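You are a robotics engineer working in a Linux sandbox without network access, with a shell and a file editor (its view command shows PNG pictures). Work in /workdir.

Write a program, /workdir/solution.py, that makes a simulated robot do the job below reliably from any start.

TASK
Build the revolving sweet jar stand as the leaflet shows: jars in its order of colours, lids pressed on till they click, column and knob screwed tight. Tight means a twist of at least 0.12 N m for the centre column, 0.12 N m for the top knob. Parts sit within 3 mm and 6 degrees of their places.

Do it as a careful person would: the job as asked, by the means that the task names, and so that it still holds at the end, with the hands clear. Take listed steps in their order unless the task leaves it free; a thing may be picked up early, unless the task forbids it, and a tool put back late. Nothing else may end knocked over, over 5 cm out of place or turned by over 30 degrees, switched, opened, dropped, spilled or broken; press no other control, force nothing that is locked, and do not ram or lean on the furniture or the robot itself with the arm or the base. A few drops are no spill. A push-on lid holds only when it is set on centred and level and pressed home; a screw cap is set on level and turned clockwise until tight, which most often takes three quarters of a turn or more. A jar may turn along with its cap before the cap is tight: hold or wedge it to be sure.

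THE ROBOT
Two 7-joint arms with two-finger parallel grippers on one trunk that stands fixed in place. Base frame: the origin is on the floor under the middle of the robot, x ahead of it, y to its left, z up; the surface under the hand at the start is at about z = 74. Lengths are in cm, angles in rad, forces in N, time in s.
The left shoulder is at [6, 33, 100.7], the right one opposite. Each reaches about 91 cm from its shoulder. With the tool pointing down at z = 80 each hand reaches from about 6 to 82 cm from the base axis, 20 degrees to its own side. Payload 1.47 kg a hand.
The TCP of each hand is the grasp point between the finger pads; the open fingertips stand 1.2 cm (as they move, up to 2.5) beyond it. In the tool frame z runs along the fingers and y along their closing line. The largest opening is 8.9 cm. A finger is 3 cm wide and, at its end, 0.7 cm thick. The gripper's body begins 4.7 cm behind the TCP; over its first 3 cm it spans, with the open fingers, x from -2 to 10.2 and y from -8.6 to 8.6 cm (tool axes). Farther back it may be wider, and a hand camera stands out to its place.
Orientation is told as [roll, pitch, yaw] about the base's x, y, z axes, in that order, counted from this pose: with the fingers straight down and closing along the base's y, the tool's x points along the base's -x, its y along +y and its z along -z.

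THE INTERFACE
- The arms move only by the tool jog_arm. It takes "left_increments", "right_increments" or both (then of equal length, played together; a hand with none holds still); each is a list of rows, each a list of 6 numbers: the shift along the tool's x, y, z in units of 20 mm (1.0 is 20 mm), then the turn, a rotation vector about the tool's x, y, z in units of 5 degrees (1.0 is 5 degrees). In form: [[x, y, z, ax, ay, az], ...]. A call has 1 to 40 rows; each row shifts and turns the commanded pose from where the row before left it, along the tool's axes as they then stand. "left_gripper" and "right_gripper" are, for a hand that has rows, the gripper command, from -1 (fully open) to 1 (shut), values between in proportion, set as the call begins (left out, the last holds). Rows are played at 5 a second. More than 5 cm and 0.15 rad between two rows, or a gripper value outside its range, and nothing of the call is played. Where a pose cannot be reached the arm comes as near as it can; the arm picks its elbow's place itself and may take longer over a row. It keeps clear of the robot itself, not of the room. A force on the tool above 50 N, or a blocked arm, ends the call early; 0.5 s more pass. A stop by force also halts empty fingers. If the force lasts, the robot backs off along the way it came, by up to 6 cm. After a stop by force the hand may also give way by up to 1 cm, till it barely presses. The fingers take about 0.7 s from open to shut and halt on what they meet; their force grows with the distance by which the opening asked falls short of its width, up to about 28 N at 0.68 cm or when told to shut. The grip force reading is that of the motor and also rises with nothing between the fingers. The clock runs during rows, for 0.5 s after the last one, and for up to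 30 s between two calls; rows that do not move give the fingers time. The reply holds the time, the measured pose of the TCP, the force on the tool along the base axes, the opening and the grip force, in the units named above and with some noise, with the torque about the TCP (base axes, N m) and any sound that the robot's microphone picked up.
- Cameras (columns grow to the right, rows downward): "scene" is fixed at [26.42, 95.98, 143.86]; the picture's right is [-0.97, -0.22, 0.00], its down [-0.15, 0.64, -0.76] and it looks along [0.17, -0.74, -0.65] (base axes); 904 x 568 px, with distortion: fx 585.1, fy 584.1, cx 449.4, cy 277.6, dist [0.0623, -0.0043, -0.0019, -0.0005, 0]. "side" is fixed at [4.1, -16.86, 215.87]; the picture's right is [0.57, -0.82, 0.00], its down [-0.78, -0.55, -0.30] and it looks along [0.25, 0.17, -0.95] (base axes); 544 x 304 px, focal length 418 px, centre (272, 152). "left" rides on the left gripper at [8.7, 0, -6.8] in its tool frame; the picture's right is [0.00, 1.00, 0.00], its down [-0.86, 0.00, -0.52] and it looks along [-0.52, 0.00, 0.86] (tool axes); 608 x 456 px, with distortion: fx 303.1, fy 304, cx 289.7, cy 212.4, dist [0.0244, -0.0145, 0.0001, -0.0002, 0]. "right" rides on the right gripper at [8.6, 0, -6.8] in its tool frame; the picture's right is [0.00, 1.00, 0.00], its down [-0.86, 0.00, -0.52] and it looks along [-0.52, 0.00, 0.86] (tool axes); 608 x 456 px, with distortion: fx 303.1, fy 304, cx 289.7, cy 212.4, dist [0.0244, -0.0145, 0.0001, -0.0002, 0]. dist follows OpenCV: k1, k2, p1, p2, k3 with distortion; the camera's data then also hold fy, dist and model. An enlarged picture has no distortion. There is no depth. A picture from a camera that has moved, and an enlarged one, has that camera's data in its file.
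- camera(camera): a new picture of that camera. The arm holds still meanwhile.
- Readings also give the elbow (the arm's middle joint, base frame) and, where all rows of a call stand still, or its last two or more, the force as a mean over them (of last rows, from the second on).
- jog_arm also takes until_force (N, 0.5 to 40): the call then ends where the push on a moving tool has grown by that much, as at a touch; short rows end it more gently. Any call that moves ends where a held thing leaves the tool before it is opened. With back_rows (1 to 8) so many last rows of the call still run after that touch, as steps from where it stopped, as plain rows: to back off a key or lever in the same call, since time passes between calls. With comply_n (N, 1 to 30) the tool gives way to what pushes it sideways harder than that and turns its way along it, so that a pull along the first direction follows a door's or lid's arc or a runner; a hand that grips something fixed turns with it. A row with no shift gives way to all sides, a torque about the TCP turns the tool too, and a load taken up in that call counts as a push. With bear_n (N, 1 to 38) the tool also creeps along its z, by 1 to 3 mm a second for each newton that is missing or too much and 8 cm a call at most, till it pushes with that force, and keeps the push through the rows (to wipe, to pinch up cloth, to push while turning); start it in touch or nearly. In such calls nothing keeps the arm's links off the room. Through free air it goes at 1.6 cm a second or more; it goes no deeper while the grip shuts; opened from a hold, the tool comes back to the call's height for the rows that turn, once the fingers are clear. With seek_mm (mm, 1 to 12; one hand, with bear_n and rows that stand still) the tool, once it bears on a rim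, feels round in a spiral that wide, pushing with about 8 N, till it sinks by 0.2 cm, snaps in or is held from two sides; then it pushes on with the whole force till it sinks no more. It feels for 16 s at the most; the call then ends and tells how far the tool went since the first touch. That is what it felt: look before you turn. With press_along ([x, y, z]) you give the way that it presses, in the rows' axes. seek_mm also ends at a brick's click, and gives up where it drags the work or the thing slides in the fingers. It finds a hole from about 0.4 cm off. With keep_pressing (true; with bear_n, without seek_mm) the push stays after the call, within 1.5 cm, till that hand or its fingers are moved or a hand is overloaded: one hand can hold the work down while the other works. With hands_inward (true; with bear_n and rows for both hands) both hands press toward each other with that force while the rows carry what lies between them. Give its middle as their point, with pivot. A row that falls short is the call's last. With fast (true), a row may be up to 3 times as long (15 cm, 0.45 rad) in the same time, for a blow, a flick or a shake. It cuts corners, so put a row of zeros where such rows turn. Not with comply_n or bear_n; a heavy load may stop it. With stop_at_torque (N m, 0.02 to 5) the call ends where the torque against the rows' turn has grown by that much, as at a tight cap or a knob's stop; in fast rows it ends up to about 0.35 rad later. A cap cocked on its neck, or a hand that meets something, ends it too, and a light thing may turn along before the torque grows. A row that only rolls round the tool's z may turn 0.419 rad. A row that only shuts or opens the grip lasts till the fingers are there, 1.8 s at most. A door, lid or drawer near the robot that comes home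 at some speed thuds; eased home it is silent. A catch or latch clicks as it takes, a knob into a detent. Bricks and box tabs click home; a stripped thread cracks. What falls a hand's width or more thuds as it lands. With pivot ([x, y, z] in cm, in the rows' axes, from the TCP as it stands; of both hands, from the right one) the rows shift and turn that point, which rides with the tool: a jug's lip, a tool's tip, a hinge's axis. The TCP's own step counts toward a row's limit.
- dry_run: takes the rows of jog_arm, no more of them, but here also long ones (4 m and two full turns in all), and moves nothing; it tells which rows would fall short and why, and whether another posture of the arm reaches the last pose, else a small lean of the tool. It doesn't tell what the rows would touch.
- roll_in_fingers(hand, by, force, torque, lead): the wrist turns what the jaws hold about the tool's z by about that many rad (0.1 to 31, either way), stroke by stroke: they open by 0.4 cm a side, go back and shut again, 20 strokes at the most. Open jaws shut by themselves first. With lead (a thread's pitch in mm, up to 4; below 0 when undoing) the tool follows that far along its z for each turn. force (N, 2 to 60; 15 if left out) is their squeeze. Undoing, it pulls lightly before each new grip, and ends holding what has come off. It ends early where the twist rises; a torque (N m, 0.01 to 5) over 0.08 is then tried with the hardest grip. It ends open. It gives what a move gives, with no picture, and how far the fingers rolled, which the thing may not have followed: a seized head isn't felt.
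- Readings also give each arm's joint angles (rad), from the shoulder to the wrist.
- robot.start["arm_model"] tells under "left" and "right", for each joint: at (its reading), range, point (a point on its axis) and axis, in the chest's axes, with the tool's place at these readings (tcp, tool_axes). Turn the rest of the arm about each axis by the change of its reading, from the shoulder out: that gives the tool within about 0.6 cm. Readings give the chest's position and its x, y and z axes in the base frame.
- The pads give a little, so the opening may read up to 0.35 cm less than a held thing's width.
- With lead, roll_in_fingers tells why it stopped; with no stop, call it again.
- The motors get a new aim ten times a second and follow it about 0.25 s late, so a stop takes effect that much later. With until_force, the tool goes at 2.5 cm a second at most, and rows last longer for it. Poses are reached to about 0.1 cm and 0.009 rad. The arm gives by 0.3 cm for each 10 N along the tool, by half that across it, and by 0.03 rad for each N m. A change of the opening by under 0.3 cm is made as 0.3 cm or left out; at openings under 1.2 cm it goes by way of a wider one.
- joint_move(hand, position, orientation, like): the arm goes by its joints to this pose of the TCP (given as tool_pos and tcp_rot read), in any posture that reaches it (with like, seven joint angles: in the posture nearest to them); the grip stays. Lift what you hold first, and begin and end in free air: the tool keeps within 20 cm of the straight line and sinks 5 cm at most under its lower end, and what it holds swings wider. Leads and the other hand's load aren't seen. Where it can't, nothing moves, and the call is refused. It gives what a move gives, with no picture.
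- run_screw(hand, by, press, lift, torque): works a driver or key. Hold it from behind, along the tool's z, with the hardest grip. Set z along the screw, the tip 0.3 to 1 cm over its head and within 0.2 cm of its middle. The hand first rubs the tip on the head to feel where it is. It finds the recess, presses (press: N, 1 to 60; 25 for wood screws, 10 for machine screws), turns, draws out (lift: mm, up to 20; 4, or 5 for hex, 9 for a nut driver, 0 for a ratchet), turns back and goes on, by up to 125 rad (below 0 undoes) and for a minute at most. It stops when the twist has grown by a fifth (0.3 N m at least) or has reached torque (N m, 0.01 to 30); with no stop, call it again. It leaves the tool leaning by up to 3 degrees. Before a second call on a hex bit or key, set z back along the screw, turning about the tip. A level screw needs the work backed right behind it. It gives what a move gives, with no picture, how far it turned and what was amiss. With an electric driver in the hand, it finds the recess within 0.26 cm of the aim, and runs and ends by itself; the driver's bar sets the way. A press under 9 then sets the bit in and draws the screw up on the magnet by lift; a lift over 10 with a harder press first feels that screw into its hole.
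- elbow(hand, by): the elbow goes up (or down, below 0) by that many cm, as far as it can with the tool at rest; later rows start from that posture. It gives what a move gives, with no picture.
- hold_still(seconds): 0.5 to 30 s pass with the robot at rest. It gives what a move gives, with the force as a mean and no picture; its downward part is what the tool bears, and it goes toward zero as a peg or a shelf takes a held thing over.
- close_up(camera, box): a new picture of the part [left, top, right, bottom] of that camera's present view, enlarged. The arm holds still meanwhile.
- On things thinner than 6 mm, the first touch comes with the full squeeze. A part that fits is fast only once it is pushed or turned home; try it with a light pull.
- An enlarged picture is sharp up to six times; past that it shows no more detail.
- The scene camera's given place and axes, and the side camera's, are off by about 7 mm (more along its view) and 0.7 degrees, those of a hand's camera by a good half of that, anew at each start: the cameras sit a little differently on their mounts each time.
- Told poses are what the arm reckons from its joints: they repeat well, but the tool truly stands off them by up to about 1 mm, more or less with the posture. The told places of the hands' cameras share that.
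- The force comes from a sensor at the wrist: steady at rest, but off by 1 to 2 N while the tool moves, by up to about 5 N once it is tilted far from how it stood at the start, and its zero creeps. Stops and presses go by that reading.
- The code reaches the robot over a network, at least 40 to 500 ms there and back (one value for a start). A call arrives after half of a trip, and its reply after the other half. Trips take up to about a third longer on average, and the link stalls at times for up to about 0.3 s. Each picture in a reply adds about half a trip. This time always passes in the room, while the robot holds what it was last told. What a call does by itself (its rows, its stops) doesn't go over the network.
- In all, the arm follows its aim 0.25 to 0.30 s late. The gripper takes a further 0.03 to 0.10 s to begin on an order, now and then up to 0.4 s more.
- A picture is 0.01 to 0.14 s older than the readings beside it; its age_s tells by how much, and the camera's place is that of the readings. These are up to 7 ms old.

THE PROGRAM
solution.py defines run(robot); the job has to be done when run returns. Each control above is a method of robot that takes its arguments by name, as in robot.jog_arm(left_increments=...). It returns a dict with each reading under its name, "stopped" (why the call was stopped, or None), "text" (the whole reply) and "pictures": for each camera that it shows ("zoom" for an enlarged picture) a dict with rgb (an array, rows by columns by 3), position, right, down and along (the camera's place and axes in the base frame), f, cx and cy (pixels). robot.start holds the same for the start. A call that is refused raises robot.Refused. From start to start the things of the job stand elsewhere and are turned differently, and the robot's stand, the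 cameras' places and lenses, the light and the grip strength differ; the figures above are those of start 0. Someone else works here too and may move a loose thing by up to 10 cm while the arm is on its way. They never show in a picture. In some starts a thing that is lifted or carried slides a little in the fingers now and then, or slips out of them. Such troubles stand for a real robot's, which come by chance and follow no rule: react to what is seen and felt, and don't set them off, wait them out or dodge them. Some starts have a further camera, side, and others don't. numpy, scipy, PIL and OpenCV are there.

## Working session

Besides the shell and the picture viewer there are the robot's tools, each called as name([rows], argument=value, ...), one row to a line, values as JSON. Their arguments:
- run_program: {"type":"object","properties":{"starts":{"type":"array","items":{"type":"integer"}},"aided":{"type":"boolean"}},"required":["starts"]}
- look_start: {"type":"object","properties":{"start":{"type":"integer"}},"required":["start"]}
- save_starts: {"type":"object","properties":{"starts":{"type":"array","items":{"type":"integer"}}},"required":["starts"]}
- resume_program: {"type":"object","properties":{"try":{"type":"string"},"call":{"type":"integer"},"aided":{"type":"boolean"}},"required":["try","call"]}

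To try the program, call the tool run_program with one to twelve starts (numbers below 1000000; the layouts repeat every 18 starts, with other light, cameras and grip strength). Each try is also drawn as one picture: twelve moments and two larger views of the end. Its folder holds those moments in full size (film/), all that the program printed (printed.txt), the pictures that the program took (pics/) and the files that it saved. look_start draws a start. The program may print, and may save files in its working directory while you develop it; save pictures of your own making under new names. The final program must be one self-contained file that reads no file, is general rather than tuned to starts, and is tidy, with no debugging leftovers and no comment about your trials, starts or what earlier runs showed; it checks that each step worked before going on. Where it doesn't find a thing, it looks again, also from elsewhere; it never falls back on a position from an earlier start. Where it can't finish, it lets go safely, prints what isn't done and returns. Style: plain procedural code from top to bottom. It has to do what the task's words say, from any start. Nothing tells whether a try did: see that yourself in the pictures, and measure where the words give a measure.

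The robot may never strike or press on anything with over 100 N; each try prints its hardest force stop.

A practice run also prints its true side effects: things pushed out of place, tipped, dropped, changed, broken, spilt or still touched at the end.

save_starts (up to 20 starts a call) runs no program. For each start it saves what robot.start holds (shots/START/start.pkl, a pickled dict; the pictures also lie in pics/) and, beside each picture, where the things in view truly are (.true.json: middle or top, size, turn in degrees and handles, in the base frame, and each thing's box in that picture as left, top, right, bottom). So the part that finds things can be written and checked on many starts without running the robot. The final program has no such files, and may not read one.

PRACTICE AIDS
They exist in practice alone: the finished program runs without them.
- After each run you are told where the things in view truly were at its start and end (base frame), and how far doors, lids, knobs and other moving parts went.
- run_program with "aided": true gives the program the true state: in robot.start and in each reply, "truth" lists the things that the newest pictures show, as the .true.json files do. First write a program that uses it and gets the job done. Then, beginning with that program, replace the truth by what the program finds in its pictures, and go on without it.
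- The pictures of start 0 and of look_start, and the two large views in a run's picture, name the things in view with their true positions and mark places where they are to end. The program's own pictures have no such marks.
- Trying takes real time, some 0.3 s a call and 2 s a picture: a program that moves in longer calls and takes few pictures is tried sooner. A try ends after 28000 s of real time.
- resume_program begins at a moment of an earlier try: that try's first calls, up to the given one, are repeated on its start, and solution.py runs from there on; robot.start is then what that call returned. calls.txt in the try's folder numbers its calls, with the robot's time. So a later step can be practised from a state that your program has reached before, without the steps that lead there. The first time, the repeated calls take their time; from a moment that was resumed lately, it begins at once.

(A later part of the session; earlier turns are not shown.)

```bash
cd /workdir && cat src/d_motion.py src/f_handle.py
```

```text
# ---------------------------------------------------------------- moving

def act(control, **arguments):
    S['reply'] = getattr(S['robot'], control)(**arguments)
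    S['clicked'] = S['clicked'] or 'snap' in str(S['reply'].get('heard'))
    return S['reply']


def pose(hand):
    angles = S['reply'][hand + '_tcp_rot']
    return np.array(S['reply'][hand + '_tool_pos'], float), Rotation.from_euler('xyz', angles).as_matrix() @ TOOL_DOWN


def gap(hand):
    return S['reply'][hand + '_finger_gap']


def load(hand):
    """The part in the hand, where it is now."""
    return out_of_frame(S[hand]['load'], *pose(hand))


def aim(hand):
    """The pose last commanded, which the next rows start from; the measured one where they differ."""
    p, R = pose(hand)
    told_p, told_R = S[hand].get('aim', (p, R))
    if np.linalg.norm(p - told_p) > 0.07 or np.linalg.norm(turn_between(R, told_R)) > 0.007:
        return p, R
    return told_p, told_R


def line(start, end, step):
    """Poses evenly spaced from after `start` to `end`."""
    (pa, Ra), (pb, Rb) = start, end
    swing = turn_between(Ra, Rb)
    count = int(max(1, np.ceil(np.linalg.norm(pb - pa) / step), np.ceil(np.linalg.norm(swing) / 0.14)))
    return [(pa + (pb - pa) * t, turn(swing * t) @ Ra) for t in np.arange(1, count + 1) / count]


def rows_for(start, poses):
    return [[float(v) for v in (*((pb - pa) @ Ra / 2), *(turn_between(Ra, Rb) @ Ra / np.radians(5)))]
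            for (pa, Ra), (pb, Rb) in zip([start, *poses], poses)]


def follow(hand, poses, opening=None, **options):
    """Plays these poses, a row each. Returns why it stopped, or None."""
    if opening is not None:
        options[hand + '_gripper'] = float(np.clip(1 - 2 * opening / FULL_GAP, -1, 1))
    rows, stopped = rows_for(aim(hand), poses), None
    while rows and not stopped:
        stopped = act('jog_arm', **{hand + '_increments': rows[:40]}, **options)['stopped']
        rows = rows[40:]
    S[hand]['aim'] = poses[-1]
    if S[hand]['load'] and gap(hand) < S[hand]['load']['width'] - 0.6:
        part, S[hand]['load'] = load(hand), None
        lose(part)
        raise Trouble(f"the {part['name']} slipped out of the fingers")
    return stopped


def move(hand, p, R=None, step=2.0, **options):
    start = aim(hand)
    return follow(hand, line(start, (p, start[1] if R is None else R), step), **options)


def shift(hand, by, **options):
    return move(hand, aim(hand)[0] + by, **options)


def set_fingers(hand, opening):
    follow(hand, [aim(hand)], opening=opening)


# ---------------------------------------------------------------- reach and room

def dot(a, b):
    return (a * b).sum(-1, keepdims=True)


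def arm_shape(hand, p, R):
    """For one or many tool poses, with the elbow up: the wrist, the elbow, the wrist's bend and its roll."""
    axis, shoulder = R[..., 2], S[hand]['shoulder']
    wrist = flange = p - WRIST_LENGTH * axis
    for _ in range(3):
        span = np.clip(np.linalg.norm(wrist - shoulder, axis=-1, keepdims=True), 8, UPPER_ARM + FOREARM)
        along = unit(wrist - shoulder)
        up = unit(EZ - along * along[..., 2:])
        ahead = (UPPER_ARM ** 2 - FOREARM ** 2 + span ** 2) / (2 * span)
        elbow = shoulder + ahead * along + np.sqrt(np.maximum(UPPER_ARM ** 2 - ahead ** 2, 0)) * up
        link = unit(wrist - elbow)
        link = unit(link + FOREARM_DROOP * np.cross(np.cross(up, along), link))
        out = unit(link - axis * dot(link, axis))
        wrist = flange - WRIST_OFFSET * out
    roll = np.arctan2(dot(np.cross(R[..., 0], out), axis), dot(out, R[..., 0]))[..., 0]
    bend = np.arccos(np.clip(dot(link, axis), -1, 1))[..., 0]
    return wrist, elbow, bend, roll if hand == 'left' else -roll


def strain(hand, p, R):
    """How near tool poses come to the arm's limits: 0 at ease, 1 at a limit."""
    wrist, _, bend, roll = arm_shape(hand, p, R)
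    span = np.linalg.norm(wrist - S[hand]['shoulder'], axis=-1)
    limits = [(span - 58) / 5.8, (23 - span) / 6, (np.abs(roll) - 1.2) / 1.5, (0.8 - bend) / 0.45]
    return np.maximum(np.max(limits, axis=0), 0)


def finger_balls(opening):
    """Balls (x, y, z, radius) in the tool frame round the fingers."""
    y, tip = opening / 2, tip_length(opening)
    half = np.array([(x, y + .35, tip - back, .4) for x in (-1.1, 0, 1.1) for back in (.4, 1.4, 2.6, 3.8)]
                    + [(0, y + .7, tip - back, .9) for back in (2.2, 3.6)])
    return np.vstack([half, half * [1, -1, 1, 1]])


def body_balls(opening):
    """The same for the fingers' links, the gripper's body, its camera and the box on its back."""
    y, tip = opening / 2, tip_length(opening)
    half = np.array([(0, y + 1.6, tip - 5.6, 1.8), (0, y + 2.8, tip - 7.6, 2.1), (0, 2.5, -7, 2.3), (0, 2.5, -11.5, 4),
                     (0, 4, -15.5, 1.6), (9.6, 1.2, -6.9, 2.2), (9.6, 3.5, -6.9, 2.2), (-4, .5, -9.2, 1.5),
                     (-4, .5, -11.3, 1.5)])
    middle = [(6, 0, -10.5, 3), (0, 0, -16, 4.6), (0, 0, -21, 5), (0, 0, -26, 5.6)]
    return np.vstack([half, half * [1, -1, 1, 1], middle])


def obstacles(*without):
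    return np.vstack([S['leaflet'], *[posts(part) for name, part in S['things'].items() if name not in without]])


def placed_balls(balls, p, R):
    middles = p[:, None] + np.einsum('nij,bj->nbi', R, balls[:, :3])
    return np.dstack([middles, np.tile(balls[:, 3], (len(p), 1))])


def lowest(balls):
    return (balls[..., 2] - balls[..., 3]).min(-1) - S['table']


def room(hand, p, R, opening, around, carried=None, floor=0.0):
    """For many tool poses, the least distance from the arm and what it carries to the posts `around`.

    The table counts as well: for the gripper's body as it is, and for everything at the height `floor`.
    """
    p, R = np.array(p), np.array(R)
    body = placed_balls(body_balls(opening), p, R)
    wrist, elbow, _, _ = arm_shape(hand, p, R)
    links = np.stack([np.column_stack([wrist + t * (elbow - wrist), 6 + 0 * p[:, 0]]) for t in (0, .2, .4, .6)], 1)
    ends = finger_balls(opening)
    if carried:
        ends = np.vstack([ends, np.pad(hull_points(carried), ((0, 0), (0, 1)))])
    balls = np.hstack([body, links, placed_balls(ends, p, R)])
    least = np.minimum(lowest(balls) - floor if floor else np.inf, lowest(body))
    for n, each in enumerate(balls):
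        near = around[((around[:, :2] > each[:, :2].min(0) - 16) & (around[:, :2] < each[:, :2].max(0) + 16)).all(1)]
        beside = np.linalg.norm(each[:, None, :2] - near[:, :2], axis=2) - near[:, 2]
        over = each[:, 2:3] - near[:, 3]
        least[n] = (np.hypot(np.maximum(beside, 0), np.maximum(over, 0)) - each[:, 3:]).min(initial=least[n])
    return least


def into_reach(hand, p, R):
    """The position drawn in toward the shoulder as far as the arm's length demands."""
    shoulder = S[hand]['shoulder']
    while np.linalg.norm(arm_shape(hand, p, R)[0] - shoulder) > 63.8 and apart(p, shoulder) > 30:
        p = p - 0.3 * heading(bearing_of(p - shoulder))
    return p


def sweep(hand, end):
    """Poses to `end` on an arc round the shoulder, turning whichever way the last joint allows."""
    (pa, Ra), (pb, Rb), shoulder = aim(hand), end, S[hand]['shoulder']
    a, b = (np.array([apart(p, shoulder), bearing_of(p - shoulder), p[2]]) for p in (pa, pb))
    _, _, z, w = Rotation.from_matrix(Rb @ Ra.T).as_quat()
    short = wrap(2 * np.arctan2(z, w))
    lean = turn_between(Ra, turn(-short * EZ) @ Rb)
    ways = []
    for yaw in (short, short - np.sign(short) * 2 * np.pi):
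        count = int(2 + max(np.linalg.norm(pb - pa) / 2.5, (abs(yaw) + np.linalg.norm(lean)) / 0.135))
        t = np.linspace(0, 1, count)[:, None]
        p = np.array([shoulder * [1, 1, 0] + r * heading(angle) + z * EZ for r, angle, z in a + t * (b - a)])
        R = turn(t * yaw * EZ) @ turn(t * lean) @ Ra
        rolls = np.unwrap([S['reply'][hand + '_joint angles'][6], *arm_shape(hand, p, R)[3]])
        ways.append((abs(rolls[-1]), list(zip(p, R))))
    return min(ways, key=lambda way: way[0])[1]


def route(hand, end, opening):
    """The lowest way to `end` that keeps clear of everything known, or None."""
    start, path, around = aim(hand), sweep(hand, end), obstacles()
    far = apart(start[0], end[0]) > 5 or np.linalg.norm(turn_between(start[1], end[1])) > 0.5

    def lifted(heights):
        return [(into_reach(hand, p + EZ * (height - p[2]), R), R) for (p, R), height in zip(path, heights)]

    def clearance(heights):
        return np.minimum(room(hand, *zip(*lifted(heights)), opening, around, S[hand]['load'], CRUISE * far), 2.5)

    low, clear = min(start[0][2], end[0][2]), []
    while not clear or (clear[-1].min() < 2.5 and low + 1.5 * len(clear) < S['table'] + 42):
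        clear.append(clearance(np.full(len(path), low + 1.5 * len(clear))))
    needed = low + 1.5 * np.argmax(clear, axis=0)
    direct = [0, -1] if S[hand]['load'] else slice(None)
    needed[direct] = np.maximum(needed, [p[2] for p, _ in path])[direct]
    needed = np.max([np.r_[needed[1:], 0], needed, np.r_[0, needed[:-1]]], axis=0)
    heights = np.minimum(np.maximum.accumulate(needed), np.maximum.accumulate(needed[::-1])[::-1])
    ramp = 4.0 * np.abs(np.arange(len(path))[:, None] - np.arange(len(path)))
    heights = (heights - ramp).max(1)
    corners = [start, *lifted(heights)[:1], *lifted(heights), *lifted(heights)[-1:], end]
    poses = [step for a, b in zip(corners, corners[1:]) for step in line(a, b, 3.0)]
    return poses if clearance(heights).min() > 0.8 else None


def within_reach(hand, poses):
    """Asks the robot whether its arm can follow these poses."""
    every = len(poses) // 39 + 1
    rows = rows_for(aim(hand), poses[::-every][::-1])
    return not any('fall short' in key for key in S['robot'].dry_run(**{hand + '_increments': rows}))


def raise_elbow(hand):
    drop = arm_shape(hand, *pose(hand))[1][2] - S['reply'][hand + '_elbow'][2]
    if drop > 4:
        act('elbow', hand=hand, by=float(drop))


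def travel(hand, p, R, opening=None, below=0.0):
    """Takes the hand over all obstacles to a pose from which it can go on `below` straight down. Says if it did."""
    other = 'right' if hand == 'left' else 'left'
    if not S[other]['parked']:
        park(other)
    S[hand]['parked'] = False
    return go_to(hand, p, R, opening, below)


def go_to(hand, p, R, opening=None, below=0.0):
    """The same without regard to the other hand."""
    raise_elbow(hand)
    poses = route(hand, (p, R), max(gap(hand), opening or 0))
    if poses is None or not within_reach(hand, poses + [(p - below * EZ, R)]):
        return False
    if follow(hand, poses, opening):
        shift(hand, 6 * EZ, until_force=20)
        raise Trouble(f'the {hand} arm was stopped on its way')
    raise_elbow(hand)
    return np.linalg.norm(pose(hand)[0] - p) < 0.5 and np.linalg.norm(turn_between(pose(hand)[1], R)) < 0.04


def park(hand):
    """Takes the hand high up to its own side."""
    side = 0.5 if hand == 'left' else -0.5
    p = (S[hand]['shoulder'] + 36 * heading(side)) * [1, 1, 0] + (S['table'] + 36) * EZ
    S[hand]['parked'] = go_to(hand, p, tool_axes(2 * side))


# ---------------------------------------------------------------- picking up and putting down

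def grip_on(part, hand, side, lean=0.0, roll=0.0):
    """A way to take a part: the camera's side, the hand's lean, and its roll round a lying part."""
    if upright(part):
        width, tips = GRIPS[part['kind']]
        middle = spot = part['o'] + (tips + 0.2 * aloft(part)) * part['R'][:, 2]
    else:
        width = FALLEN[part['kind']]['width']
        middle = part['o'] + FALLEN[part['kind']]['along'] * part['R'][:, 2]
        spot = middle - (0.55 if roll else 0.9) * EZ
    R, tip, Q = tool_axes(side + lie_of(part), lean), tip_length(width) - 0.4, turn(roll * part['R'][:, 2])
    p = spot - R @ [-1.1 * np.clip(lean / 0.8, -1, 1), 0, tip]
    p[2] = spot[2] + 0.4 + tip * np.cos(lean) + 1.1 * abs(np.sin(lean))
    lift = max(posts(part)[:, 3].max() - spot[2] + 2.5, 9.0 if 'carrier' in part['kind'] else 6.0)
    return dict(hand=hand, way=(side, lean, roll), p=middle + Q @ (p - middle), R=Q @ R, lift=lift,
                part=dict(part, R=Q @ part['R'], width=width), opening=width + (1.1 if roll else SLACK))


def lie_of(part):
    return 0.0 if upright(part) else bearing_of(part['R'][:, 2])


def costs(hand, poses, lift, opening, around, carried=None):
    """What it costs to go down into these poses from `lift` above; infinite where it can't be done."""
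    p, R = (np.array(values) for values in zip(*poses))
    total = np.maximum(strain(hand, p, R), strain(hand, p + lift * EZ, R))
    can = total < 1
    total[~can] = np.inf
    if can.any():
        clear = room(hand, p[can], R[can], opening, around, carried)
        total[can] += np.where(clear > 0.4, 1.5 / np.clip(clear, 0.4, 4), np.inf)
    return total


def rated(grips, extra=0.0):
    """Those of these grips, all by one hand on one part, that can be done, each with its cost."""
    hand, part, lift, opening = (grips[0][key] for key in ('hand', 'part', 'lift', 'opening'))
    around = obstacles(part['name'])
    around = around[around[:, 3] > bottom_of(part) + 0.9 * aloft(part)]
    total = costs(hand, [(grip['p'], grip['R']) for grip in grips], lift, opening, around)
    return [dict(grip, cost=cost + extra) for grip, cost in zip(grips, total) if np.isfinite(cost)]


def final_grips(part, hand='left'):
    """Grips straight from above on an upright part; on a lying one, those that can stand it up."""
    if upright(part):
        return rated([grip_on(part, hand, side) for side in np.arange(24) * np.pi / 12])
    return rated([grip_on(part, hand, np.pi * (lean > 0), lean) for lean in FALLEN[part['kind']]['leans']])


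def seated(part):
    """Whether a part has dropped right onto the seat that it was being brought to. A jar might sit askew there."""
    return bool(S['seat']) and part['kind'] != 'jar' and np.linalg.norm(part['o'] - S['seat']()) < 0.6


def all_grips(part):
    """Grips on a part, the best first. Each is `ready` for building, or tells at what `tilt` to set the part down."""
    if upright(part):
        grips = [dict(grip, ready=seated(part) or not aloft(part), tilt=0.0) for grip in final_grips(part)]
        sides, rolls, tilt = np.arange(24) * np.pi / 12, (0,), 0.0
    else:
        righted = FALLEN[part['kind']]['righted']
        grips = [dict(grip, ready=False, tilt=righted, cost=grip['cost'] + 0.5 * (hand == 'right'))
                 for hand in ('left', 'right') for grip in final_grips(part, hand)]
        sides, rolls, tilt = (0, np.pi), (0, .15, -.15, .3, -.3, .5, -.5), tilt_of(part)
    for hand in ('left', 'right'):
        for roll in rolls:
            for lean in (0, .15, -.15, .3, -.3, .45, -.45, .65, .85):
                ways = [grip_on(part, hand, side, lean, roll) for side in sides]
                awkward = 2.5 + 3 * abs(lean) + 6 * abs(roll)
                grips += [dict(grip, ready=False, tilt=tilt) for grip in rated(ways, awkward)]
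    for grip in grips:
        grip['cost'] += sum(np.linalg.norm(turn_between(R, grip['R'])) < 0.6 for R in S['failed grips'])
    return sorted(grips, key=lambda grip: grip['cost'])


def approach(name):
    """Brings a hand over the part and looks at it. Returns the grip, or None where it has to be planned anew."""
    part = find(name)
    grips = all_grips(part)
    if not grips and not aloft(part) and free_up(part):
        return None
    for grip in grips[:6]:
        if travel(grip['hand'], grip['p'] + grip['lift'] * EZ, grip['R'], grip['opening'], grip['lift']):
            break
        S['failed grips'].append(grip['R'])
    else:
        doubt(part)
        raise Trouble(f'no hand can get at the {name}')
    found = inspect(grip['hand'], part)
    if not found or apart(found['o'], part['o']) > 1.2 or found['R'][:, 2] @ part['R'][:, 2] < 0.99:
        return None
    return dict(grip, **grip_on(found, grip['hand'], *grip['way']))


def pick_up(grip):
    """Goes down, shuts the fingers, checks the part's width and how it sits, and lifts it a little."""
    hand, part = grip['hand'], grip['part']
    move(hand, grip['p'] + grip['lift'] * EZ, grip['R'])
    move(hand, grip['p'], step=0.5, until_force=5)
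    reached = pose(hand)[0][2] < grip['p'][2] + (0.8 if aloft(part) else 0.3)
    if reached:
        set_fingers(hand, 0)
    widest = max(part['width'], GRIPS[part['kind']][0])
    if not (reached and part['width'] - 0.45 < gap(hand) < widest + 0.2):
        set_fingers(hand, grip['opening'])
        shift(hand, grip['lift'] * EZ)
        S['failed grips'].append(grip['R'])
        (doubt if seated(part) else lose)(part)
        raise Trouble(f"the {part['name']} was not where the fingers went")
    held = into_frame(S['things'].pop(part['name']) | part, *pose(hand))
    axis = held['R'][:, 2]
    held.update(o=held['o'] * [1, 0, 1], R=turn(np.cross(axis, axis * [1, 0, 1])) @ held['R'])
    S[hand]['load'] = held
    S['last seen'].pop(part['name'], None)
    first = look_at_load(hand, 0.5)
    S[hand]['look'] = first if seen(first) and alike(first, held, 0.35) else dict(held, score=1.0)
    if 'large carrier' in S['used'] and not aloft(part):
        out = (middle_of(part) - S['things']['foot']['o']) * [1, 1, 0]
        under_rim = radius_of('large carrier') + radius_of(part['kind']) + 0.7 - np.linalg.norm(out)
        if under_rim > 0:
            shift(hand, 0.3 * EZ + under_rim * unit(out), step=0.4)
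    if not (grip['ready'] and seated(part)):
        shift(hand, 3 * EZ, step=1.0)


def look_at_load(hand, span, sunk=0.0):
    """The load as it looks in the hand's camera, in the tool frame. It is sought `sunk` below where it is reckoned."""
    part, R = load(hand), pose(hand)[1]
    view = look(hand, hull_points(part), 1.0)
    shifts, turns = [0.3 * R[:, 2], 0.03 * R[:, 1], 0.15 * R[:, 0]], [0.04 * R[:, 1]]
    for swing in (0.0, 0.36):
        found = fit(view, dict(part, o=part['o'] - sunk * EZ), shifts, turns, span, swing)
        if seen(found):
            break
    if not alike(found, part, 0.4):
        found = fit(view, found, shifts, turns, 0.3)
    return into_frame(found, *pose(hand))


def check_load(hand, span=1.2, sunk=0.0):
    """Sees how far the part has slid in the fingers since it was last looked at."""
    before, now = S[hand]['look'], look_at_load(hand, span, sunk)
    if seen(before) and seen(now):
        S[hand]['load'] = out_of_frame(into_frame(S[hand]['load'], before['o'], before['R']), now['o'], now['R'])
        S[hand]['look'] = now


def pose_for(hand, part):
    """The tool pose that brings the load to where this part is."""
    held = S[hand]['load']
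    R = part['R'] @ held['R'].T
    return part['o'] - R @ held['o'], R


def resting_places(hand, tilt):
    """Free places for the load, the best first: in good reach of the left hand and with room round them."""
    part, around = load(hand), obstacles()
    size = max(radius_of(part['kind']), height_of(part['kind']) / 2 if tilt else 0)
    ground = S['ground'][S['ground'][:, 2] > min(size - 2, 2)]
    spots, inside = ground[:, :2], ground[:, 2]
    free = (np.linalg.norm(spots[:, None] - around[:, :2], axis=2) - around[:, 2]).min(1) - size
    left, own, stand, way = (np.linalg.norm(spots - point[:2], axis=1) for point in
                             (S['left']['shoulder'], S[hand]['shoulder'], S['things']['foot']['o'], part['o']))
    cost = (np.clip(8 - free, 0, None) / 3 + np.clip(abs(left - 46) - 16, 0, None) / 2 + np.clip(own - 64, 0, None)
            + np.clip(SITE + 3 - stand, 0, None) / 2 + 3 * np.clip(size - 2 - inside, 0, None) + way / 80
            + 30 * (free < 1.5) + 99 * (free < 0.5))
    places = []
    while cost.min() < 99 and len(places) < 24 * 16:
        best = cost.argmin()
        there = [resting(part, turn(yaw * EZ) @ levelled(part, tilt), spots[best], height_of(part['kind']) / 2)
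                 for yaw in np.arange(24) * np.pi / 12]
        poses = [pose_for(hand, place) for place in there]
        more = costs(hand, poses, 8.0, part['width'] + SLACK, around, S[hand]['load'])
        places += [(cost[best] + extra + abs(wrap(n * np.pi / 12)) / 10, place)
                   for n, (extra, place) in enumerate(zip(more, there))]
        cost[np.linalg.norm(spots - spots[best], axis=1) < 5] = 99
    places = sorted([place for place in places if np.isfinite(place[0])], key=lambda place: place[0])[:60]
    if tilt > 1:
        places = [(cost + min([grip['cost'] for grip in final_grips(place)], default=20), place)
                  for cost, place in places]
    return [place for _, place in sorted(places, key=lambda place: place[0])]


def lower(hand, part, beyond, entry=0.0):
    """Lowers the load to where this part is, slowly at the end and at the height `entry`.

    Says how high it stays; where it meets nothing down to `beyond` that place, minus infinity.
    """
    p, R = pose_for(hand, part)
    heights = [aim(hand)[0][2] - p[2]]
    while heights[-1] > -beyond or len(heights) < 2:
        slow = min(abs(heights[-1] - entry + 0.2), heights[-1]) < 1.0
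        heights.append(heights[-1] - (0.2 if slow else 0.5))
    move(hand, p + heights[0] * EZ, R)
    touched = follow(hand, [(p + height * EZ, R) for height in heights[1:]], until_force=4)
    return load(hand)['o'][2] - part['o'][2] if touched else -np.inf


def ease_in(hand, seat, beyond, entry):
    """Lowers the load onto its seat; where it catches, it may slide or feel its way in. Says how high it stays."""
    above = lower(hand, seat, beyond, entry)
    for way in (dict(comply_n=1.5), dict(comply_n=1.5), dict(seek_mm=4), dict(comply_n=1.5), None):
        if 0.25 < above < 1.8:  # it may be home, and only have slid down in the fingers
            check_load(hand, 0.2 + above / 3, above / 2)
            above = load(hand)['o'][2] - seat['o'][2]
        if above < 0.25 or above > entry + 1.2 or not way:
            return above
        follow(hand, [aim(hand)] * 6, bear_n=8, **way)
        shift(hand, 0.1 * EZ)
        part = load(hand)
        above = lower(hand, dict(part, o=np.r_[part['o'][:2], seat['o'][2]]), beyond)


def let_go(hand, rise):
    opening, S[hand]['load'] = gap(hand) + SLACK + 0.4, None
    set_fingers(hand, opening)
    shift(hand, rise * EZ)


def put_down(hand, tilt):
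    """Sets the load on a free piece of table at this tilt."""
    taken = []
    for place in resting_places(hand, tilt)[::3]:
        p, R = pose_for(hand, place)
        if any(overlap(place, other) for other in taken) or not travel(hand, p + 3 * EZ, R, below=3):
            continue
        check_load(hand)
        place = resting(load(hand), levelled(load(hand), tilt), middle_of(place), height_of(place['kind']) / 2)
        leeway = 0.7 + 0.5 * len(taken)
        if abs(lower(hand, place, leeway)) < leeway:
            let_go(hand, max(posts(place)[:, 3].max() - p[2] + 5, 4))
            S['things'][place['name']] = place
            if 0 < tilt < 1:
                lose(place)
            return
        shift(hand, 4 * EZ)
        taken.append(place)
    raise Trouble(f"there is no free place for the {load(hand)['name']}")


def fetch(name):
    """Picks a part up in the best way there is. Returns the grip."""
    for _ in range(5):
        grip = approach(name)
        if grip:
            pick_up(grip)
            return grip
    if name in S['things']:
        doubt(S['things'][name])
    raise Trouble(f'the {name} could not be made out')


def set_aside(name):
    grip = fetch(name)
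    put_down(grip['hand'], grip['tilt'])


def free_up(part):
    """Moves a loose neighbour away from a part that is hemmed in. Says if it did."""
    for other in sorted(neighbours(part), key=lambda other: apart(other['o'], part['o'])):
        close = apart(other['o'], part['o']) < radius_of(other['kind']) + 9
        if close and other['name'] not in stand_parts() and all_grips(other):
            set_aside(other['name'])
            return True
    return False


def take(name):
    """Gets a part upright into the left hand, if need be by standing it up or moving it nearer first. Returns it."""
    for _ in range(6):
        grip = fetch(name)
        if grip['ready']:
            return grip['part']
        put_down(grip['hand'], grip['tilt'])
    raise Trouble(f'the {name} could not be taken')
```

```bash
cd /workdir && cat src/g_build.py; sed -n 600,660p runs/034_start115/calls.txt; ls runs/034_start115/pics | grep png | tail -90 | tr '\n' ' '
```

```text
# ---------------------------------------------------------------- the stand

def stand_parts():
    """The foot and the carriers on it, from the bottom up; all else rides on one of them."""
    return [name for name in ('foot', 'large carrier', 'small carrier') if name == 'foot' or name in S['used']]


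def on_axis(level):
    return S['things']['foot']['o'] + LEVELS[level] * EZ


def over_ring(carrier, ring, height, spread=1.0):
    base = S['things'][carrier]
    return base['o'] + base['R'] @ (spread * ring_offsets(carrier)[ring] + height * EZ)


def in_the_way(part, hand):
    return neighbours(part) + ([load(hand)] if S[hand]['load'] else [])


def update_stand(found):
    """Takes over a new fit of the foot or a carrier; the rest of the stand has moved with it."""
    moved = (middle_of(found) - middle_of(S['things'][found['name']])) * [1, 1, 0]
    for name in stand_parts():
        S['things'][name]['o'] = S['things'][name]['o'] + moved
    S['things'][found['name']] = found


def sight(guide, swing=0.12):
    """Looks at the foot or a carrier with all that is on it, and brings the stand up to date. Says if it saw it."""
    part = S['things'][guide]
    view = look('left', np.vstack([hull_points(piece) for piece in pieces(part)]), 0.5)
    if guide == 'foot':
        found = fit(view, part, [EX, EY], (), 1.0, others=in_the_way(part, 'left'))
    else:
        part = dict(part, R=turn(0.3 * turn_between(part['R'], levelled(part))) @ part['R'])
        found = fit(view, part, [0.1 * EX, 0.1 * EY], [0.15 * EZ, 0.04 * EX, 0.04 * EY], 0.5, swing,
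                    in_the_way(part, 'left'))
    if seen(found):
        update_stand(found)
    return seen(found)


def stand_top():
    return max(posts(S['things'][name])[:, 3].max() for name in stand_parts())


def views_from_above(spot):
    """Wide pictures of a spot from higher than the stand, from one side after another."""
    for side in bearing_of(spot - S['left']['shoulder']) + np.array([1.5, -1.5, 0.7, -0.7]):
        yield from view_from('left', (spot + 5 * heading(side)) * [1, 1, 0] + (stand_top() + 17) * EZ, side)


def find_stand():
    """Seeks the stand from above, all round the place where it was, and sees how its top carrier is turned."""
    part, steps = S['things'][stand_parts()[-1]], np.arange(-12, 13, 4.0)
    count = len(ring_offsets(part['kind']))
    for view in views_from_above(part['o']):
        others = [load('left')] if S['left']['load'] else []
        fits = [fit(view, dict(part, o=part['o'] + [x, y, 0]), [EX, EY], (), 2.5, others=others)
                for x in steps for y in steps if np.hypot(x, y) < 13]
        found = max(fits, key=lambda found: found['hits'] * found['score'])
        if count:
            found = fit(view, found, [EX, EY], [0.15 * EZ], 1.0, np.pi / count, others)
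        if seen(found):
            update_stand(found)
            return
    raise Trouble('the stand was not found')


def plates_under(part, margin):
    """The carriers, and the foot while it is bare, that a part is over."""
    names = [name for name in PLATES if name != 'foot' or 'large carrier' not in S['used']]
    return [other for other in neighbours(part)
            if other['name'] in names and apart(other['o'], part['o']) < radius_of(other['kind']) + margin]


def over_stand(part, margin):
    return aloft(part) and any(plate['name'] in stand_parts() for plate in plates_under(part, margin))


def landings(lost):
    """Ways in which a part may have come to rest on the plates under it, or at the level of its seat."""
    plates, steps = plates_under(lost, BOUNCE), (-BOUNCE, 0, BOUNCE)
    levels = {plate['o'][2] + height for plate in plates for height in PLATES[plate['kind']]}
    if lost['kind'] != 'jar' and over_stand(lost, BOUNCE):
        levels.add(S['seat']()[2])
    guesses = [dict(lost, o=np.r_[lost['o'][:2] + (x, y), level], R=levelled(lost))
               for level in levels if level < lost['o'][2] + 1 for x in steps for y in steps]
    if lost['kind'] == 'jar':  # a ring also cradles a jar that has fallen over
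        rings = [plate['o'] + plate['R'] @ ring for plate in plates for ring in ring_offsets(plate['kind'])]
        guesses += [dict(lost, o=ring + (EZ - R[:, 2]) * height_of('jar') / 2, R=R)
                    for ring in rings if apart(ring, lost['o']) < 6 for R in postures(lost)[1:]]
    return guesses


def credible(view, part, known):
    """Whether a fit is clear, over a plate, in plain view, and neither a known part nor an earlier mistake."""
    ruled_out = [other for other in known + S['mistakes'] if other['kind'] == part['kind']]
    clear = part['score'] > 0.45 if part['colour'] else part['score'] > 0.63 and upright(part)
    return (clear and plates_under(part, 0.8) and visible(view, hull_points(part), known).mean() > 0.65
            and not any(alike(part, other, 1.0) for other in ruled_out))


def seek_aloft(name):
    """Looks whether a part that slipped has dropped onto its seat, the foot or a carrier. Two views have to agree."""
    lost = S['last seen'].get(name)
    if not lost or not aloft(lost) or not landings(lost):
        return
    if lost['kind'] not in PLATES and over_stand(lost, BOUNCE):
        find_stand()
    known, earlier = [piece for whole in neighbours(lost) for piece in pieces(whole)], []
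    for view in views_from_above(lost['o']):
        fits = [fit_resting(view, guess, 2.0, known) for guess in landings(lost)]
        fits = [part for part in fits if credible(view, part, known)]
        agreed = [(a['score'] + b['score'] - 0.3 * np.linalg.norm(a['o'] - b['o']), dict(a, o=(a['o'] + b['o']) / 2))
                  for a in fits for b in earlier if alike(a, b, 0.9)]
        if agreed:
            S['things'][name] = max(agreed, key=lambda pair: pair[0])[1]
            return
        earlier += fits


def find_spindle():
    """Seeks the stand with the empty hand, then looks at its spindle from close by."""
    find_stand()
    foot = S['things']['foot']
    for side in bearing_of(foot['o'] - S['left']['shoulder']) + np.array([0, 1.5, -1.5]):
        if travel('left', foot['o'] * [1, 1, 0] + (stand_top() + 7) * EZ, tool_axes(side)) and sight('foot'):
            return


def uncover(name):
    """Slides the stand a little aside, once, in case a part lost near it is under the rim."""
    if S['slid'] or 'large carrier' not in S['used'] or name not in S['last seen']:
        return
    axis, spot, loose = S['things']['foot']['o'], S['last seen'][name]['o'], obstacles(*stand_parts())
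    if apart(spot, axis) > 25:
        return
    for side in bearing_of(spot - axis) + np.array([0, .4, -.4, .8, -.8]):
        out, R = heading(side), tool_axes(side, -0.35)
        p = axis + 12.0 * out + (LEVELS['large carrier'] + 1.1) * EZ
        if (np.linalg.norm(loose[:, :2] - (axis - SLIDE * out)[:2], axis=1) - loose[:, 2]).min(initial=99) < 9.9:
            continue
        for hand in ('left', 'right'):
            if np.isfinite(costs(hand, [(p, R)], 6, 6.6, obstacles())[0]) and travel(hand, p + 6 * EZ, R, 6.6, 6):
                if not move(hand, p, step=0.5, until_force=5) and shift(hand, -3 * out, step=0.2, until_force=2):
                    shift(hand, -SLIDE * out, step=0.3, until_force=25)
                    S['slid'], S['mistakes'] = True, []
                move(hand, p * [1, 1, 0] + pose(hand)[0] * EZ)
                shift(hand, 6 * EZ)
                if S['slid']:
                    find_stand()
                    return


def find_foot():
    """Looks at the bare foot from close by, which also tells the table's height."""
    for side in (0.0, 1.2, -1.2, 0.6):
        foot = find('foot')
        R = tool_axes(bearing_of(foot['o'] - S['left']['shoulder']) + side)
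        if travel('left', foot['o'] + 16 * EZ, R) and inspect('left', foot):
            view = look('left', hull_points(S['things']['foot']), 0.5)
            foot = fit(view, S['things']['foot'], [EX, EY, EZ], (), 0.5, others=neighbours(foot))
            if not seen(foot):
                continue
            S['table'] = foot['o'][2]
            for part in S['things'].values():
                part.update(resting(part, part['R'], part['o'], 0))
            S['things']['foot'] = foot
            return
    raise Trouble('the foot was not found')


# ---------------------------------------------------------------- building

def from_stand(name):
    """How far a loose part is from the stand's axis; a lost one counts as nearest."""
    return apart(middle_of(S['things'][name]), S['things']['foot']['o']) if name in S['things'] else 0.0


def unused(kind):
    """The names of the loose parts of this kind, the nearest to the stand first."""
    return sorted([name for name, its_kind, _ in PARTS if its_kind == kind and name not in S['used']], key=from_stand)


def make_room():
    """Moves those parts away that the growing stand would hem in before their turn comes."""
    late = ['knob', *[colour + ' jar' for colour in UPPER_JARS], *unused('lid')[len(LOWER_JARS):]]
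    for name in list(S['things']):
        if name not in ('foot', 'large carrier') and from_stand(name) < (SITE if name in late else LOWER_SITE):
            set_aside(name)


def hover_over(seat, height):
    """Carries the load to this height above its seat, with the hand turned to where it has most room."""
    part, around = load('left'), obstacles()
    yaws = np.arange(-18, 18) * np.pi / 18
    poses = [pose_for('left', dict(o=seat, R=turn(yaw * EZ) @ levelled(part))) for yaw in yaws]
    around = around[around[:, 3] > seat[2] + GRIPS[part['kind']][1]]
    total = costs('left', poses, height, part['width'] + SLACK, around) + np.abs(yaws) / 20
    for n in np.argsort(total)[:8]:
        if np.isfinite(total[n]) and travel('left', poses[n][0] + height * EZ, poses[n][1], below=height):
            return
    raise Trouble(f"the {part['name']} can't be brought to its place")


def set_in(name, guide, seat_of, entry):
    """Takes a part and lowers it onto its seat, which it enters `entry` higher up. It stays in the hand."""
    hides_stand = 'carrier' in name
    S['seat'] = seat_of
    if seated(take(name)):
        return
    hover_over(seat_of(), entry + 2.5)
    for _ in range(4):
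        check_load('left')
        if not hides_stand and not sight(guide):
            find_stand()
            hover_over(seat_of(), entry + 2.5)
            continue
        seat = dict(o=seat_of(), R=levelled(load('left')))
        if -0.8 < ease_in('left', seat, 0.9, entry) < 0.3:
            return
        if shift('left', (seat['o'][2] + entry + 2.5 - load('left')['o'][2]) * EZ, step=0.3, until_force=10):
            raise Trouble(f'the {name} is stuck')
        if hides_stand:
            put_down('left', 0.0)
            find_spindle()
            break
    raise Trouble(f'the {name} does not go into its place')


def thread_on(name, level, guide):
    """Lowers a part over the spindle onto its level. Returns it as it sits there."""
    entry = min(tip for tip in SPINDLE_TIPS if tip > LEVELS[level]) - LEVELS[level]
    set_in(name, guide, lambda: on_axis(level), entry)
    return dict(load('left'), o=on_axis(level), R=levelled(load('left')))


def leave(part, base, guide, rise, swing=0.12):
    """Lets go of a part that is now built onto `base`, and sees how the stand has come to rest."""
    S['used'].append(part['name'])
    if base:
        carrier = S['things'][base]
        carrier['riders'] = [*carrier.get('riders', ()), into_frame(part, carrier['o'], carrier['R'])]
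    else:
        S['things'][part['name']] = part
    let_go('left', rise)
    sight(guide, swing)


def add_bearing(level):
    leave(thread_on(unused('bearing')[0], level, 'foot'), 'foot', 'foot', 9)


def add_carrier(name):
    leave(thread_on(name, name, 'foot'), None, name, 10)


def screw_down(name):
    """Turns the held part clockwise until the twist tells that it is tight. Says if it went home."""
    turned = 0.0
    while turned < THREAD_TURN[name] + 25:
        reply = act('roll_in_fingers', hand='left', by=31, lead=THREAD_PITCH, torque=TORQUE, force=15)
        turned += max(reply['fingers rolled'], 1.0)
        if 'torque' in str(reply['stopped']):
            if turned > THREAD_TURN[name] - 7:
                return True
            act('roll_in_fingers', hand='left', by=-turned - 1, lead=-THREAD_PITCH, force=30)
            return False
    return False


def add_screw(name, guide):
    """Sets the column or the knob on its thread and screws it tight."""
    part = thread_on(name, name, guide)
    S['left']['load'] = None
    tight = any(screw_down(name) for _ in range(3))
    sunk = THREAD_TURN[name] / (2 * np.pi) * THREAD_PITCH / 10
    leave(dict(part, o=part['o'] - sunk * EZ, R=UPRIGHT), 'foot', guide, 9, np.pi / SHAPES[guide]['rings'][0])
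    if not tight:
        raise DeadEnd(f'the {name} does not get tight')


def add_jar(name, carrier, ring):
    def seat_of():
        return over_ring(carrier, ring, 0.3, 1.015) * [1, 1, 0] + (on_axis(carrier)[2] + 0.3) * EZ

    set_in(name, carrier, seat_of, 0.9)
    leave(dict(load('left'), o=over_ring(carrier, ring, 0.3), R=S['things'][carrier]['R']), carrier, carrier, 8)


def add_lid(carrier, ring):
    S['clicked'] = False
    set_in(unused('lid')[0], carrier, lambda: over_ring(carrier, ring, 5.8), 0.7)
    leave(dict(load('left'), o=over_ring(carrier, ring, 5.8), R=S['things'][carrier]['R']), carrier, carrier, 4)


def press_lid(carrier, ring):
    """Presses on the lid's knob with the shut fingertips, harder each time, until it clicks."""
    def touch():
        return over_ring(carrier, ring, 5.8 + height_of('lid')) + tip_length(0) * EZ

    if apart(pose('left')[0], touch()) > 1.5:
        for side in np.arange(12) * np.pi / 6:
            if travel('left', touch() + 4 * EZ, tool_axes(side), 0.0, 5.0) and sight(carrier):
                break
        else:
            raise Trouble('the lid is out of reach')
    set_fingers('left', 0)
    move('left', touch() + 1.0 * EZ)
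    move('left', touch() - 1.2 * EZ, step=0.2, until_force=3)
    for push in (20, 30, 38):
        if not S['clicked']:
            follow('left', [aim('left')] * 8, bear_n=push)
    shift('left', 4 * EZ)
    if not S['clicked']:
        sight(carrier)
        raise Trouble('the lid did not click')


# ---------------------------------------------------------------- the job

def leaflet_steps():
    """The leaflet's steps in their order: what is done, and how."""
    def tier(carrier, colours):
        jars = [(f'the {colour} jar', add_jar, colour + ' jar', carrier, n) for n, colour in enumerate(colours)]
        lids = [(f'{what} the lid of the {colour} jar', step, carrier, n) for n, colour in enumerate(colours)
                for what, step in (('setting on', add_lid), ('pressing', press_lid))]
        return jars + lids

    return [('finding the parts', survey), ('finding the foot', find_foot),
            ('the lower bearing', add_bearing, 'lower bearing'), ('making room', make_room),
            ('the large carrier', add_carrier, 'large carrier'), ('the column', add_screw, 'column', 'large carrier'),
            *tier('large carrier', LOWER_JARS),
            ('the upper bearing', add_bearing, 'upper bearing'), ('the small carrier', add_carrier, 'small carrier'),
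            ('the knob', add_screw, 'knob', 'small carrier'), *tier('small carrier', UPPER_JARS)]


def recover():
    """Frees both hands after a step that went wrong."""
    for hand in ('left', 'right'):
        if S[hand]['load']:
            part = load(hand)
            fallen = FALLEN[part['kind']]['tilt'] if part['kind'] in FALLEN else 0.0
            put_down(hand, fallen if tilt_of(part) > fallen / 2 else 0.0)


def do(step, *arguments):
    """Does a step, with new tries where it goes wrong. Says if it got done."""
    S['failed grips'] = []
    for _ in range(6):
        try:
            recover()
            step(*arguments)
            return True
        except (Trouble, S['robot'].Refused) as trouble:
            print('Trouble:', trouble)
            if isinstance(trouble, DeadEnd):
                break
    return False


def give_up_load(hand):
    """Lowers a load for which no place was found until it rests on something, and lets go."""
    drop, S[hand]['load'] = bottom_of(load(hand)) - S['table'] + 1, None
    shift(hand, -drop * EZ, step=0.5, until_force=4)
    let_go(hand, 8)


def run(robot):
    """Does the steps one after another for as long as they work, and takes the hands away."""
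    S.clear()
    S.update({'robot': robot, 'reply': robot.start, 'table': 74.0, 'things': {}, 'used': [], 'mistakes': [],
              'last seen': {}, 'leaflet': np.zeros((0, 4)), 'seat': None, 'clicked': False, 'slid': False})
    for hand in ('left', 'right'):
        shoulder = robot.start['arm_model'][hand]['point'][0] @ np.array(robot.start['chest axes'])
        S[hand] = dict(shoulder=robot.start['chest position'] + shoulder, load=None, parked=False)
    to_do = leaflet_steps()
    while to_do and do(*to_do[0][1:]):
        to_do.pop(0)
    print('Not done: ' + ', '.join(step[0] for step in to_do) if to_do else 'The stand is built.')
    for hand in ('left', 'right'):
        if not S[hand]['parked'] and not do(park, hand) and S[hand]['load']:
            give_up_load(hand)
600 1264.0 s jog_arm
601 1264.1 s dry_run
602 1267.4 s jog_arm
603 1267.4 s camera
604 1268.1 s dry_run
605 1271.8 s jog_arm
606 1271.8 s camera
607 1272.7 s dry_run
608 1276.1 s jog_arm
609 1276.2 s camera
610 1278.5 s dry_run
611 1284.2 s jog_arm
612 1287.4 s jog_arm
613 1289.9 s jog_arm
614 1293.3 s jog_arm
615 1294.5 s jog_arm
616 1295.8 s jog_arm
617 1296.1 s dry_run
618 1302.5 s jog_arm
619 1302.6 s camera
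620 1313.0 s dry_run
621 1316.4 s jog_arm
622 1316.5 s camera
623 1318.1 s dry_run
624 1325.4 s jog_arm
625 1325.4 s close_up
626 1326.2 s dry_run
627 1333.2 s jog_arm
628 1333.3 s camera
629 1335.2 s dry_run
630 1342.5 s jog_arm
631 1342.5 s close_up
632 1343.4 s dry_run
633 1350.4 s jog_arm
634 1350.5 s camera
635 1352.0 s dry_run
636 1358.0 s jog_arm
637 1358.1 s camera
638 1359.2 s dry_run
639 1366.2 s jog_arm
640 1366.3 s dry_run
641 1369.3 s jog_arm
642 1369.4 s camera
643 1370.9 s dry_run
644 1374.3 s jog_arm
645 1374.4 s camera
646 1375.8 s dry_run
647 1380.7 s jog_arm
648 1380.7 s dry_run
649 1384.0 s jog_arm
650 1384.0 s camera
651 1384.7 s dry_run
652 1388.3 s jog_arm
653 1388.4 s camera
654 1389.3 s dry_run
655 1392.7 s jog_arm
656 1392.8 s camera
657 1395.7 s dry_run
658 1399.7 s jog_arm
659 1399.8 s dry_run
660 1403.4 s jog_arm
437_zoom.png 446_zoom.png 451_zoom.png 455_zoom.png 456_zoom.png 461_zoom.png 466_zoom.png 470_zoom.png 474_zoom.png 484_zoom.png 488_zoom.png 492_zoom.png 493_zoom.png 498_zoom.png 501_zoom.png 505_zoom.png 510_zoom.png 511_zoom.png 514_zoom.png 521_zoom.png 529_zoom.png 533_zoom.png 537_zoom.png 538_zoom.png 543_zoom.png 554_zoom.png 558_zoom.png 562_zoom.png 571_zoom.png 575_zoom.png 581_left.png 585_zoom.png 588_left.png 591_zoom.png 594_left.png 597_left.png 602_right.png 605_right.png 611_left.png 614_left.png 617_left.png 622_right.png 625_right.png 630_left.png 633_left.png 636_left.png 642_right.png 645_right.png 651_left.png 654_left.png 657_left.png 667_left.png 670_left.png 673_zoom.png 677_left.png 680_zoom.png 683_left.png 686_left.png 691_right.png 694_right.png 699_left.png 702_left.png 705_left.png 711_right.png 714_right.png 719_left.png 722_left.png 725_left.png 730_right.png 733_right.png 738_left.png 741_left.png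 744_left.png 747_left.png 750_left.png 756_right.png 759_right.png 764_left.png 767_left.png 770_left.png 775_right.png 778_right.png 783_left.png 786_left.png 789_left.png 794_right.png 797_right.png 803_left.png 806_left.png 809_left.png 
```

```bash
cd /workdir && python3 -c "
import cv2, numpy as np
names=['571_zoom','575_zoom','581_left','585_zoom','588_left','591_zoom','670_left','673_zoom','680_zoom']
ims=[]
for n in names:
    im=cv2.imread('runs/034_start115/pics/%s.png'%n); im=cv2.resize(im,(608,456)); cv2.putText(im,n,(5,20),0,0.7,(0,0,255),2); ims.append(im)
cv2.imwrite('v/m115.png',np.vstack([np.hstack(ims[i:i+3]) for i in (0,3,6)]))
"; sed -n 505,560p runs/034_start115/calls.txt | tr '\n' ';'
```

```text
505 1074.9 s dry_run;506 1079.1 s jog_arm;507 1079.2 s dry_run;508 1083.5 s jog_arm;509 1083.5 s close_up;510 1084.5 s jog_arm;511 1087.6 s jog_arm;512 1088.8 s jog_arm;513 1088.9 s close_up;514 1090.3 s jog_arm;515 1090.7 s dry_run;516 1095.0 s jog_arm;517 1095.1 s close_up;518 1096.2 s jog_arm;519 1098.8 s jog_arm;520 1100.2 s jog_arm;521 1101.2 s jog_arm;522 1101.6 s dry_run;523 1107.1 s jog_arm;524 1107.4 s dry_run;525 1116.2 s jog_arm;526 1116.3 s close_up;527 1117.3 s jog_arm;528 1120.3 s jog_arm;529 1121.6 s jog_arm;530 1121.7 s close_up;531 1123.0 s jog_arm;532 1123.4 s dry_run;533 1125.5 s jog_arm;534 1125.6 s dry_run;535 1128.2 s jog_arm;536 1128.3 s camera;537 1131.0 s dry_run;538 1138.4 s jog_arm;539 1138.6 s close_up;540 1139.6 s dry_run;541 1146.7 s jog_arm;542 1146.7 s camera;543 1148.9 s dry_run;544 1156.2 s jog_arm;545 1156.2 s close_up;546 1157.3 s dry_run;547 1164.3 s jog_arm;548 1164.4 s camera;549 1166.5 s dry_run;550 1172.5 s jog_arm;551 1172.5 s camera;552 1174.1 s dry_run;553 1181.0 s jog_arm;554 1181.1 s dry_run;555 1184.3 s jog_arm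;556 1184.4 s camera;557 1185.9 s dry_run;558 1189.3 s jog_arm;559 1189.4 s camera;560 1190.9 s dry_run;
```

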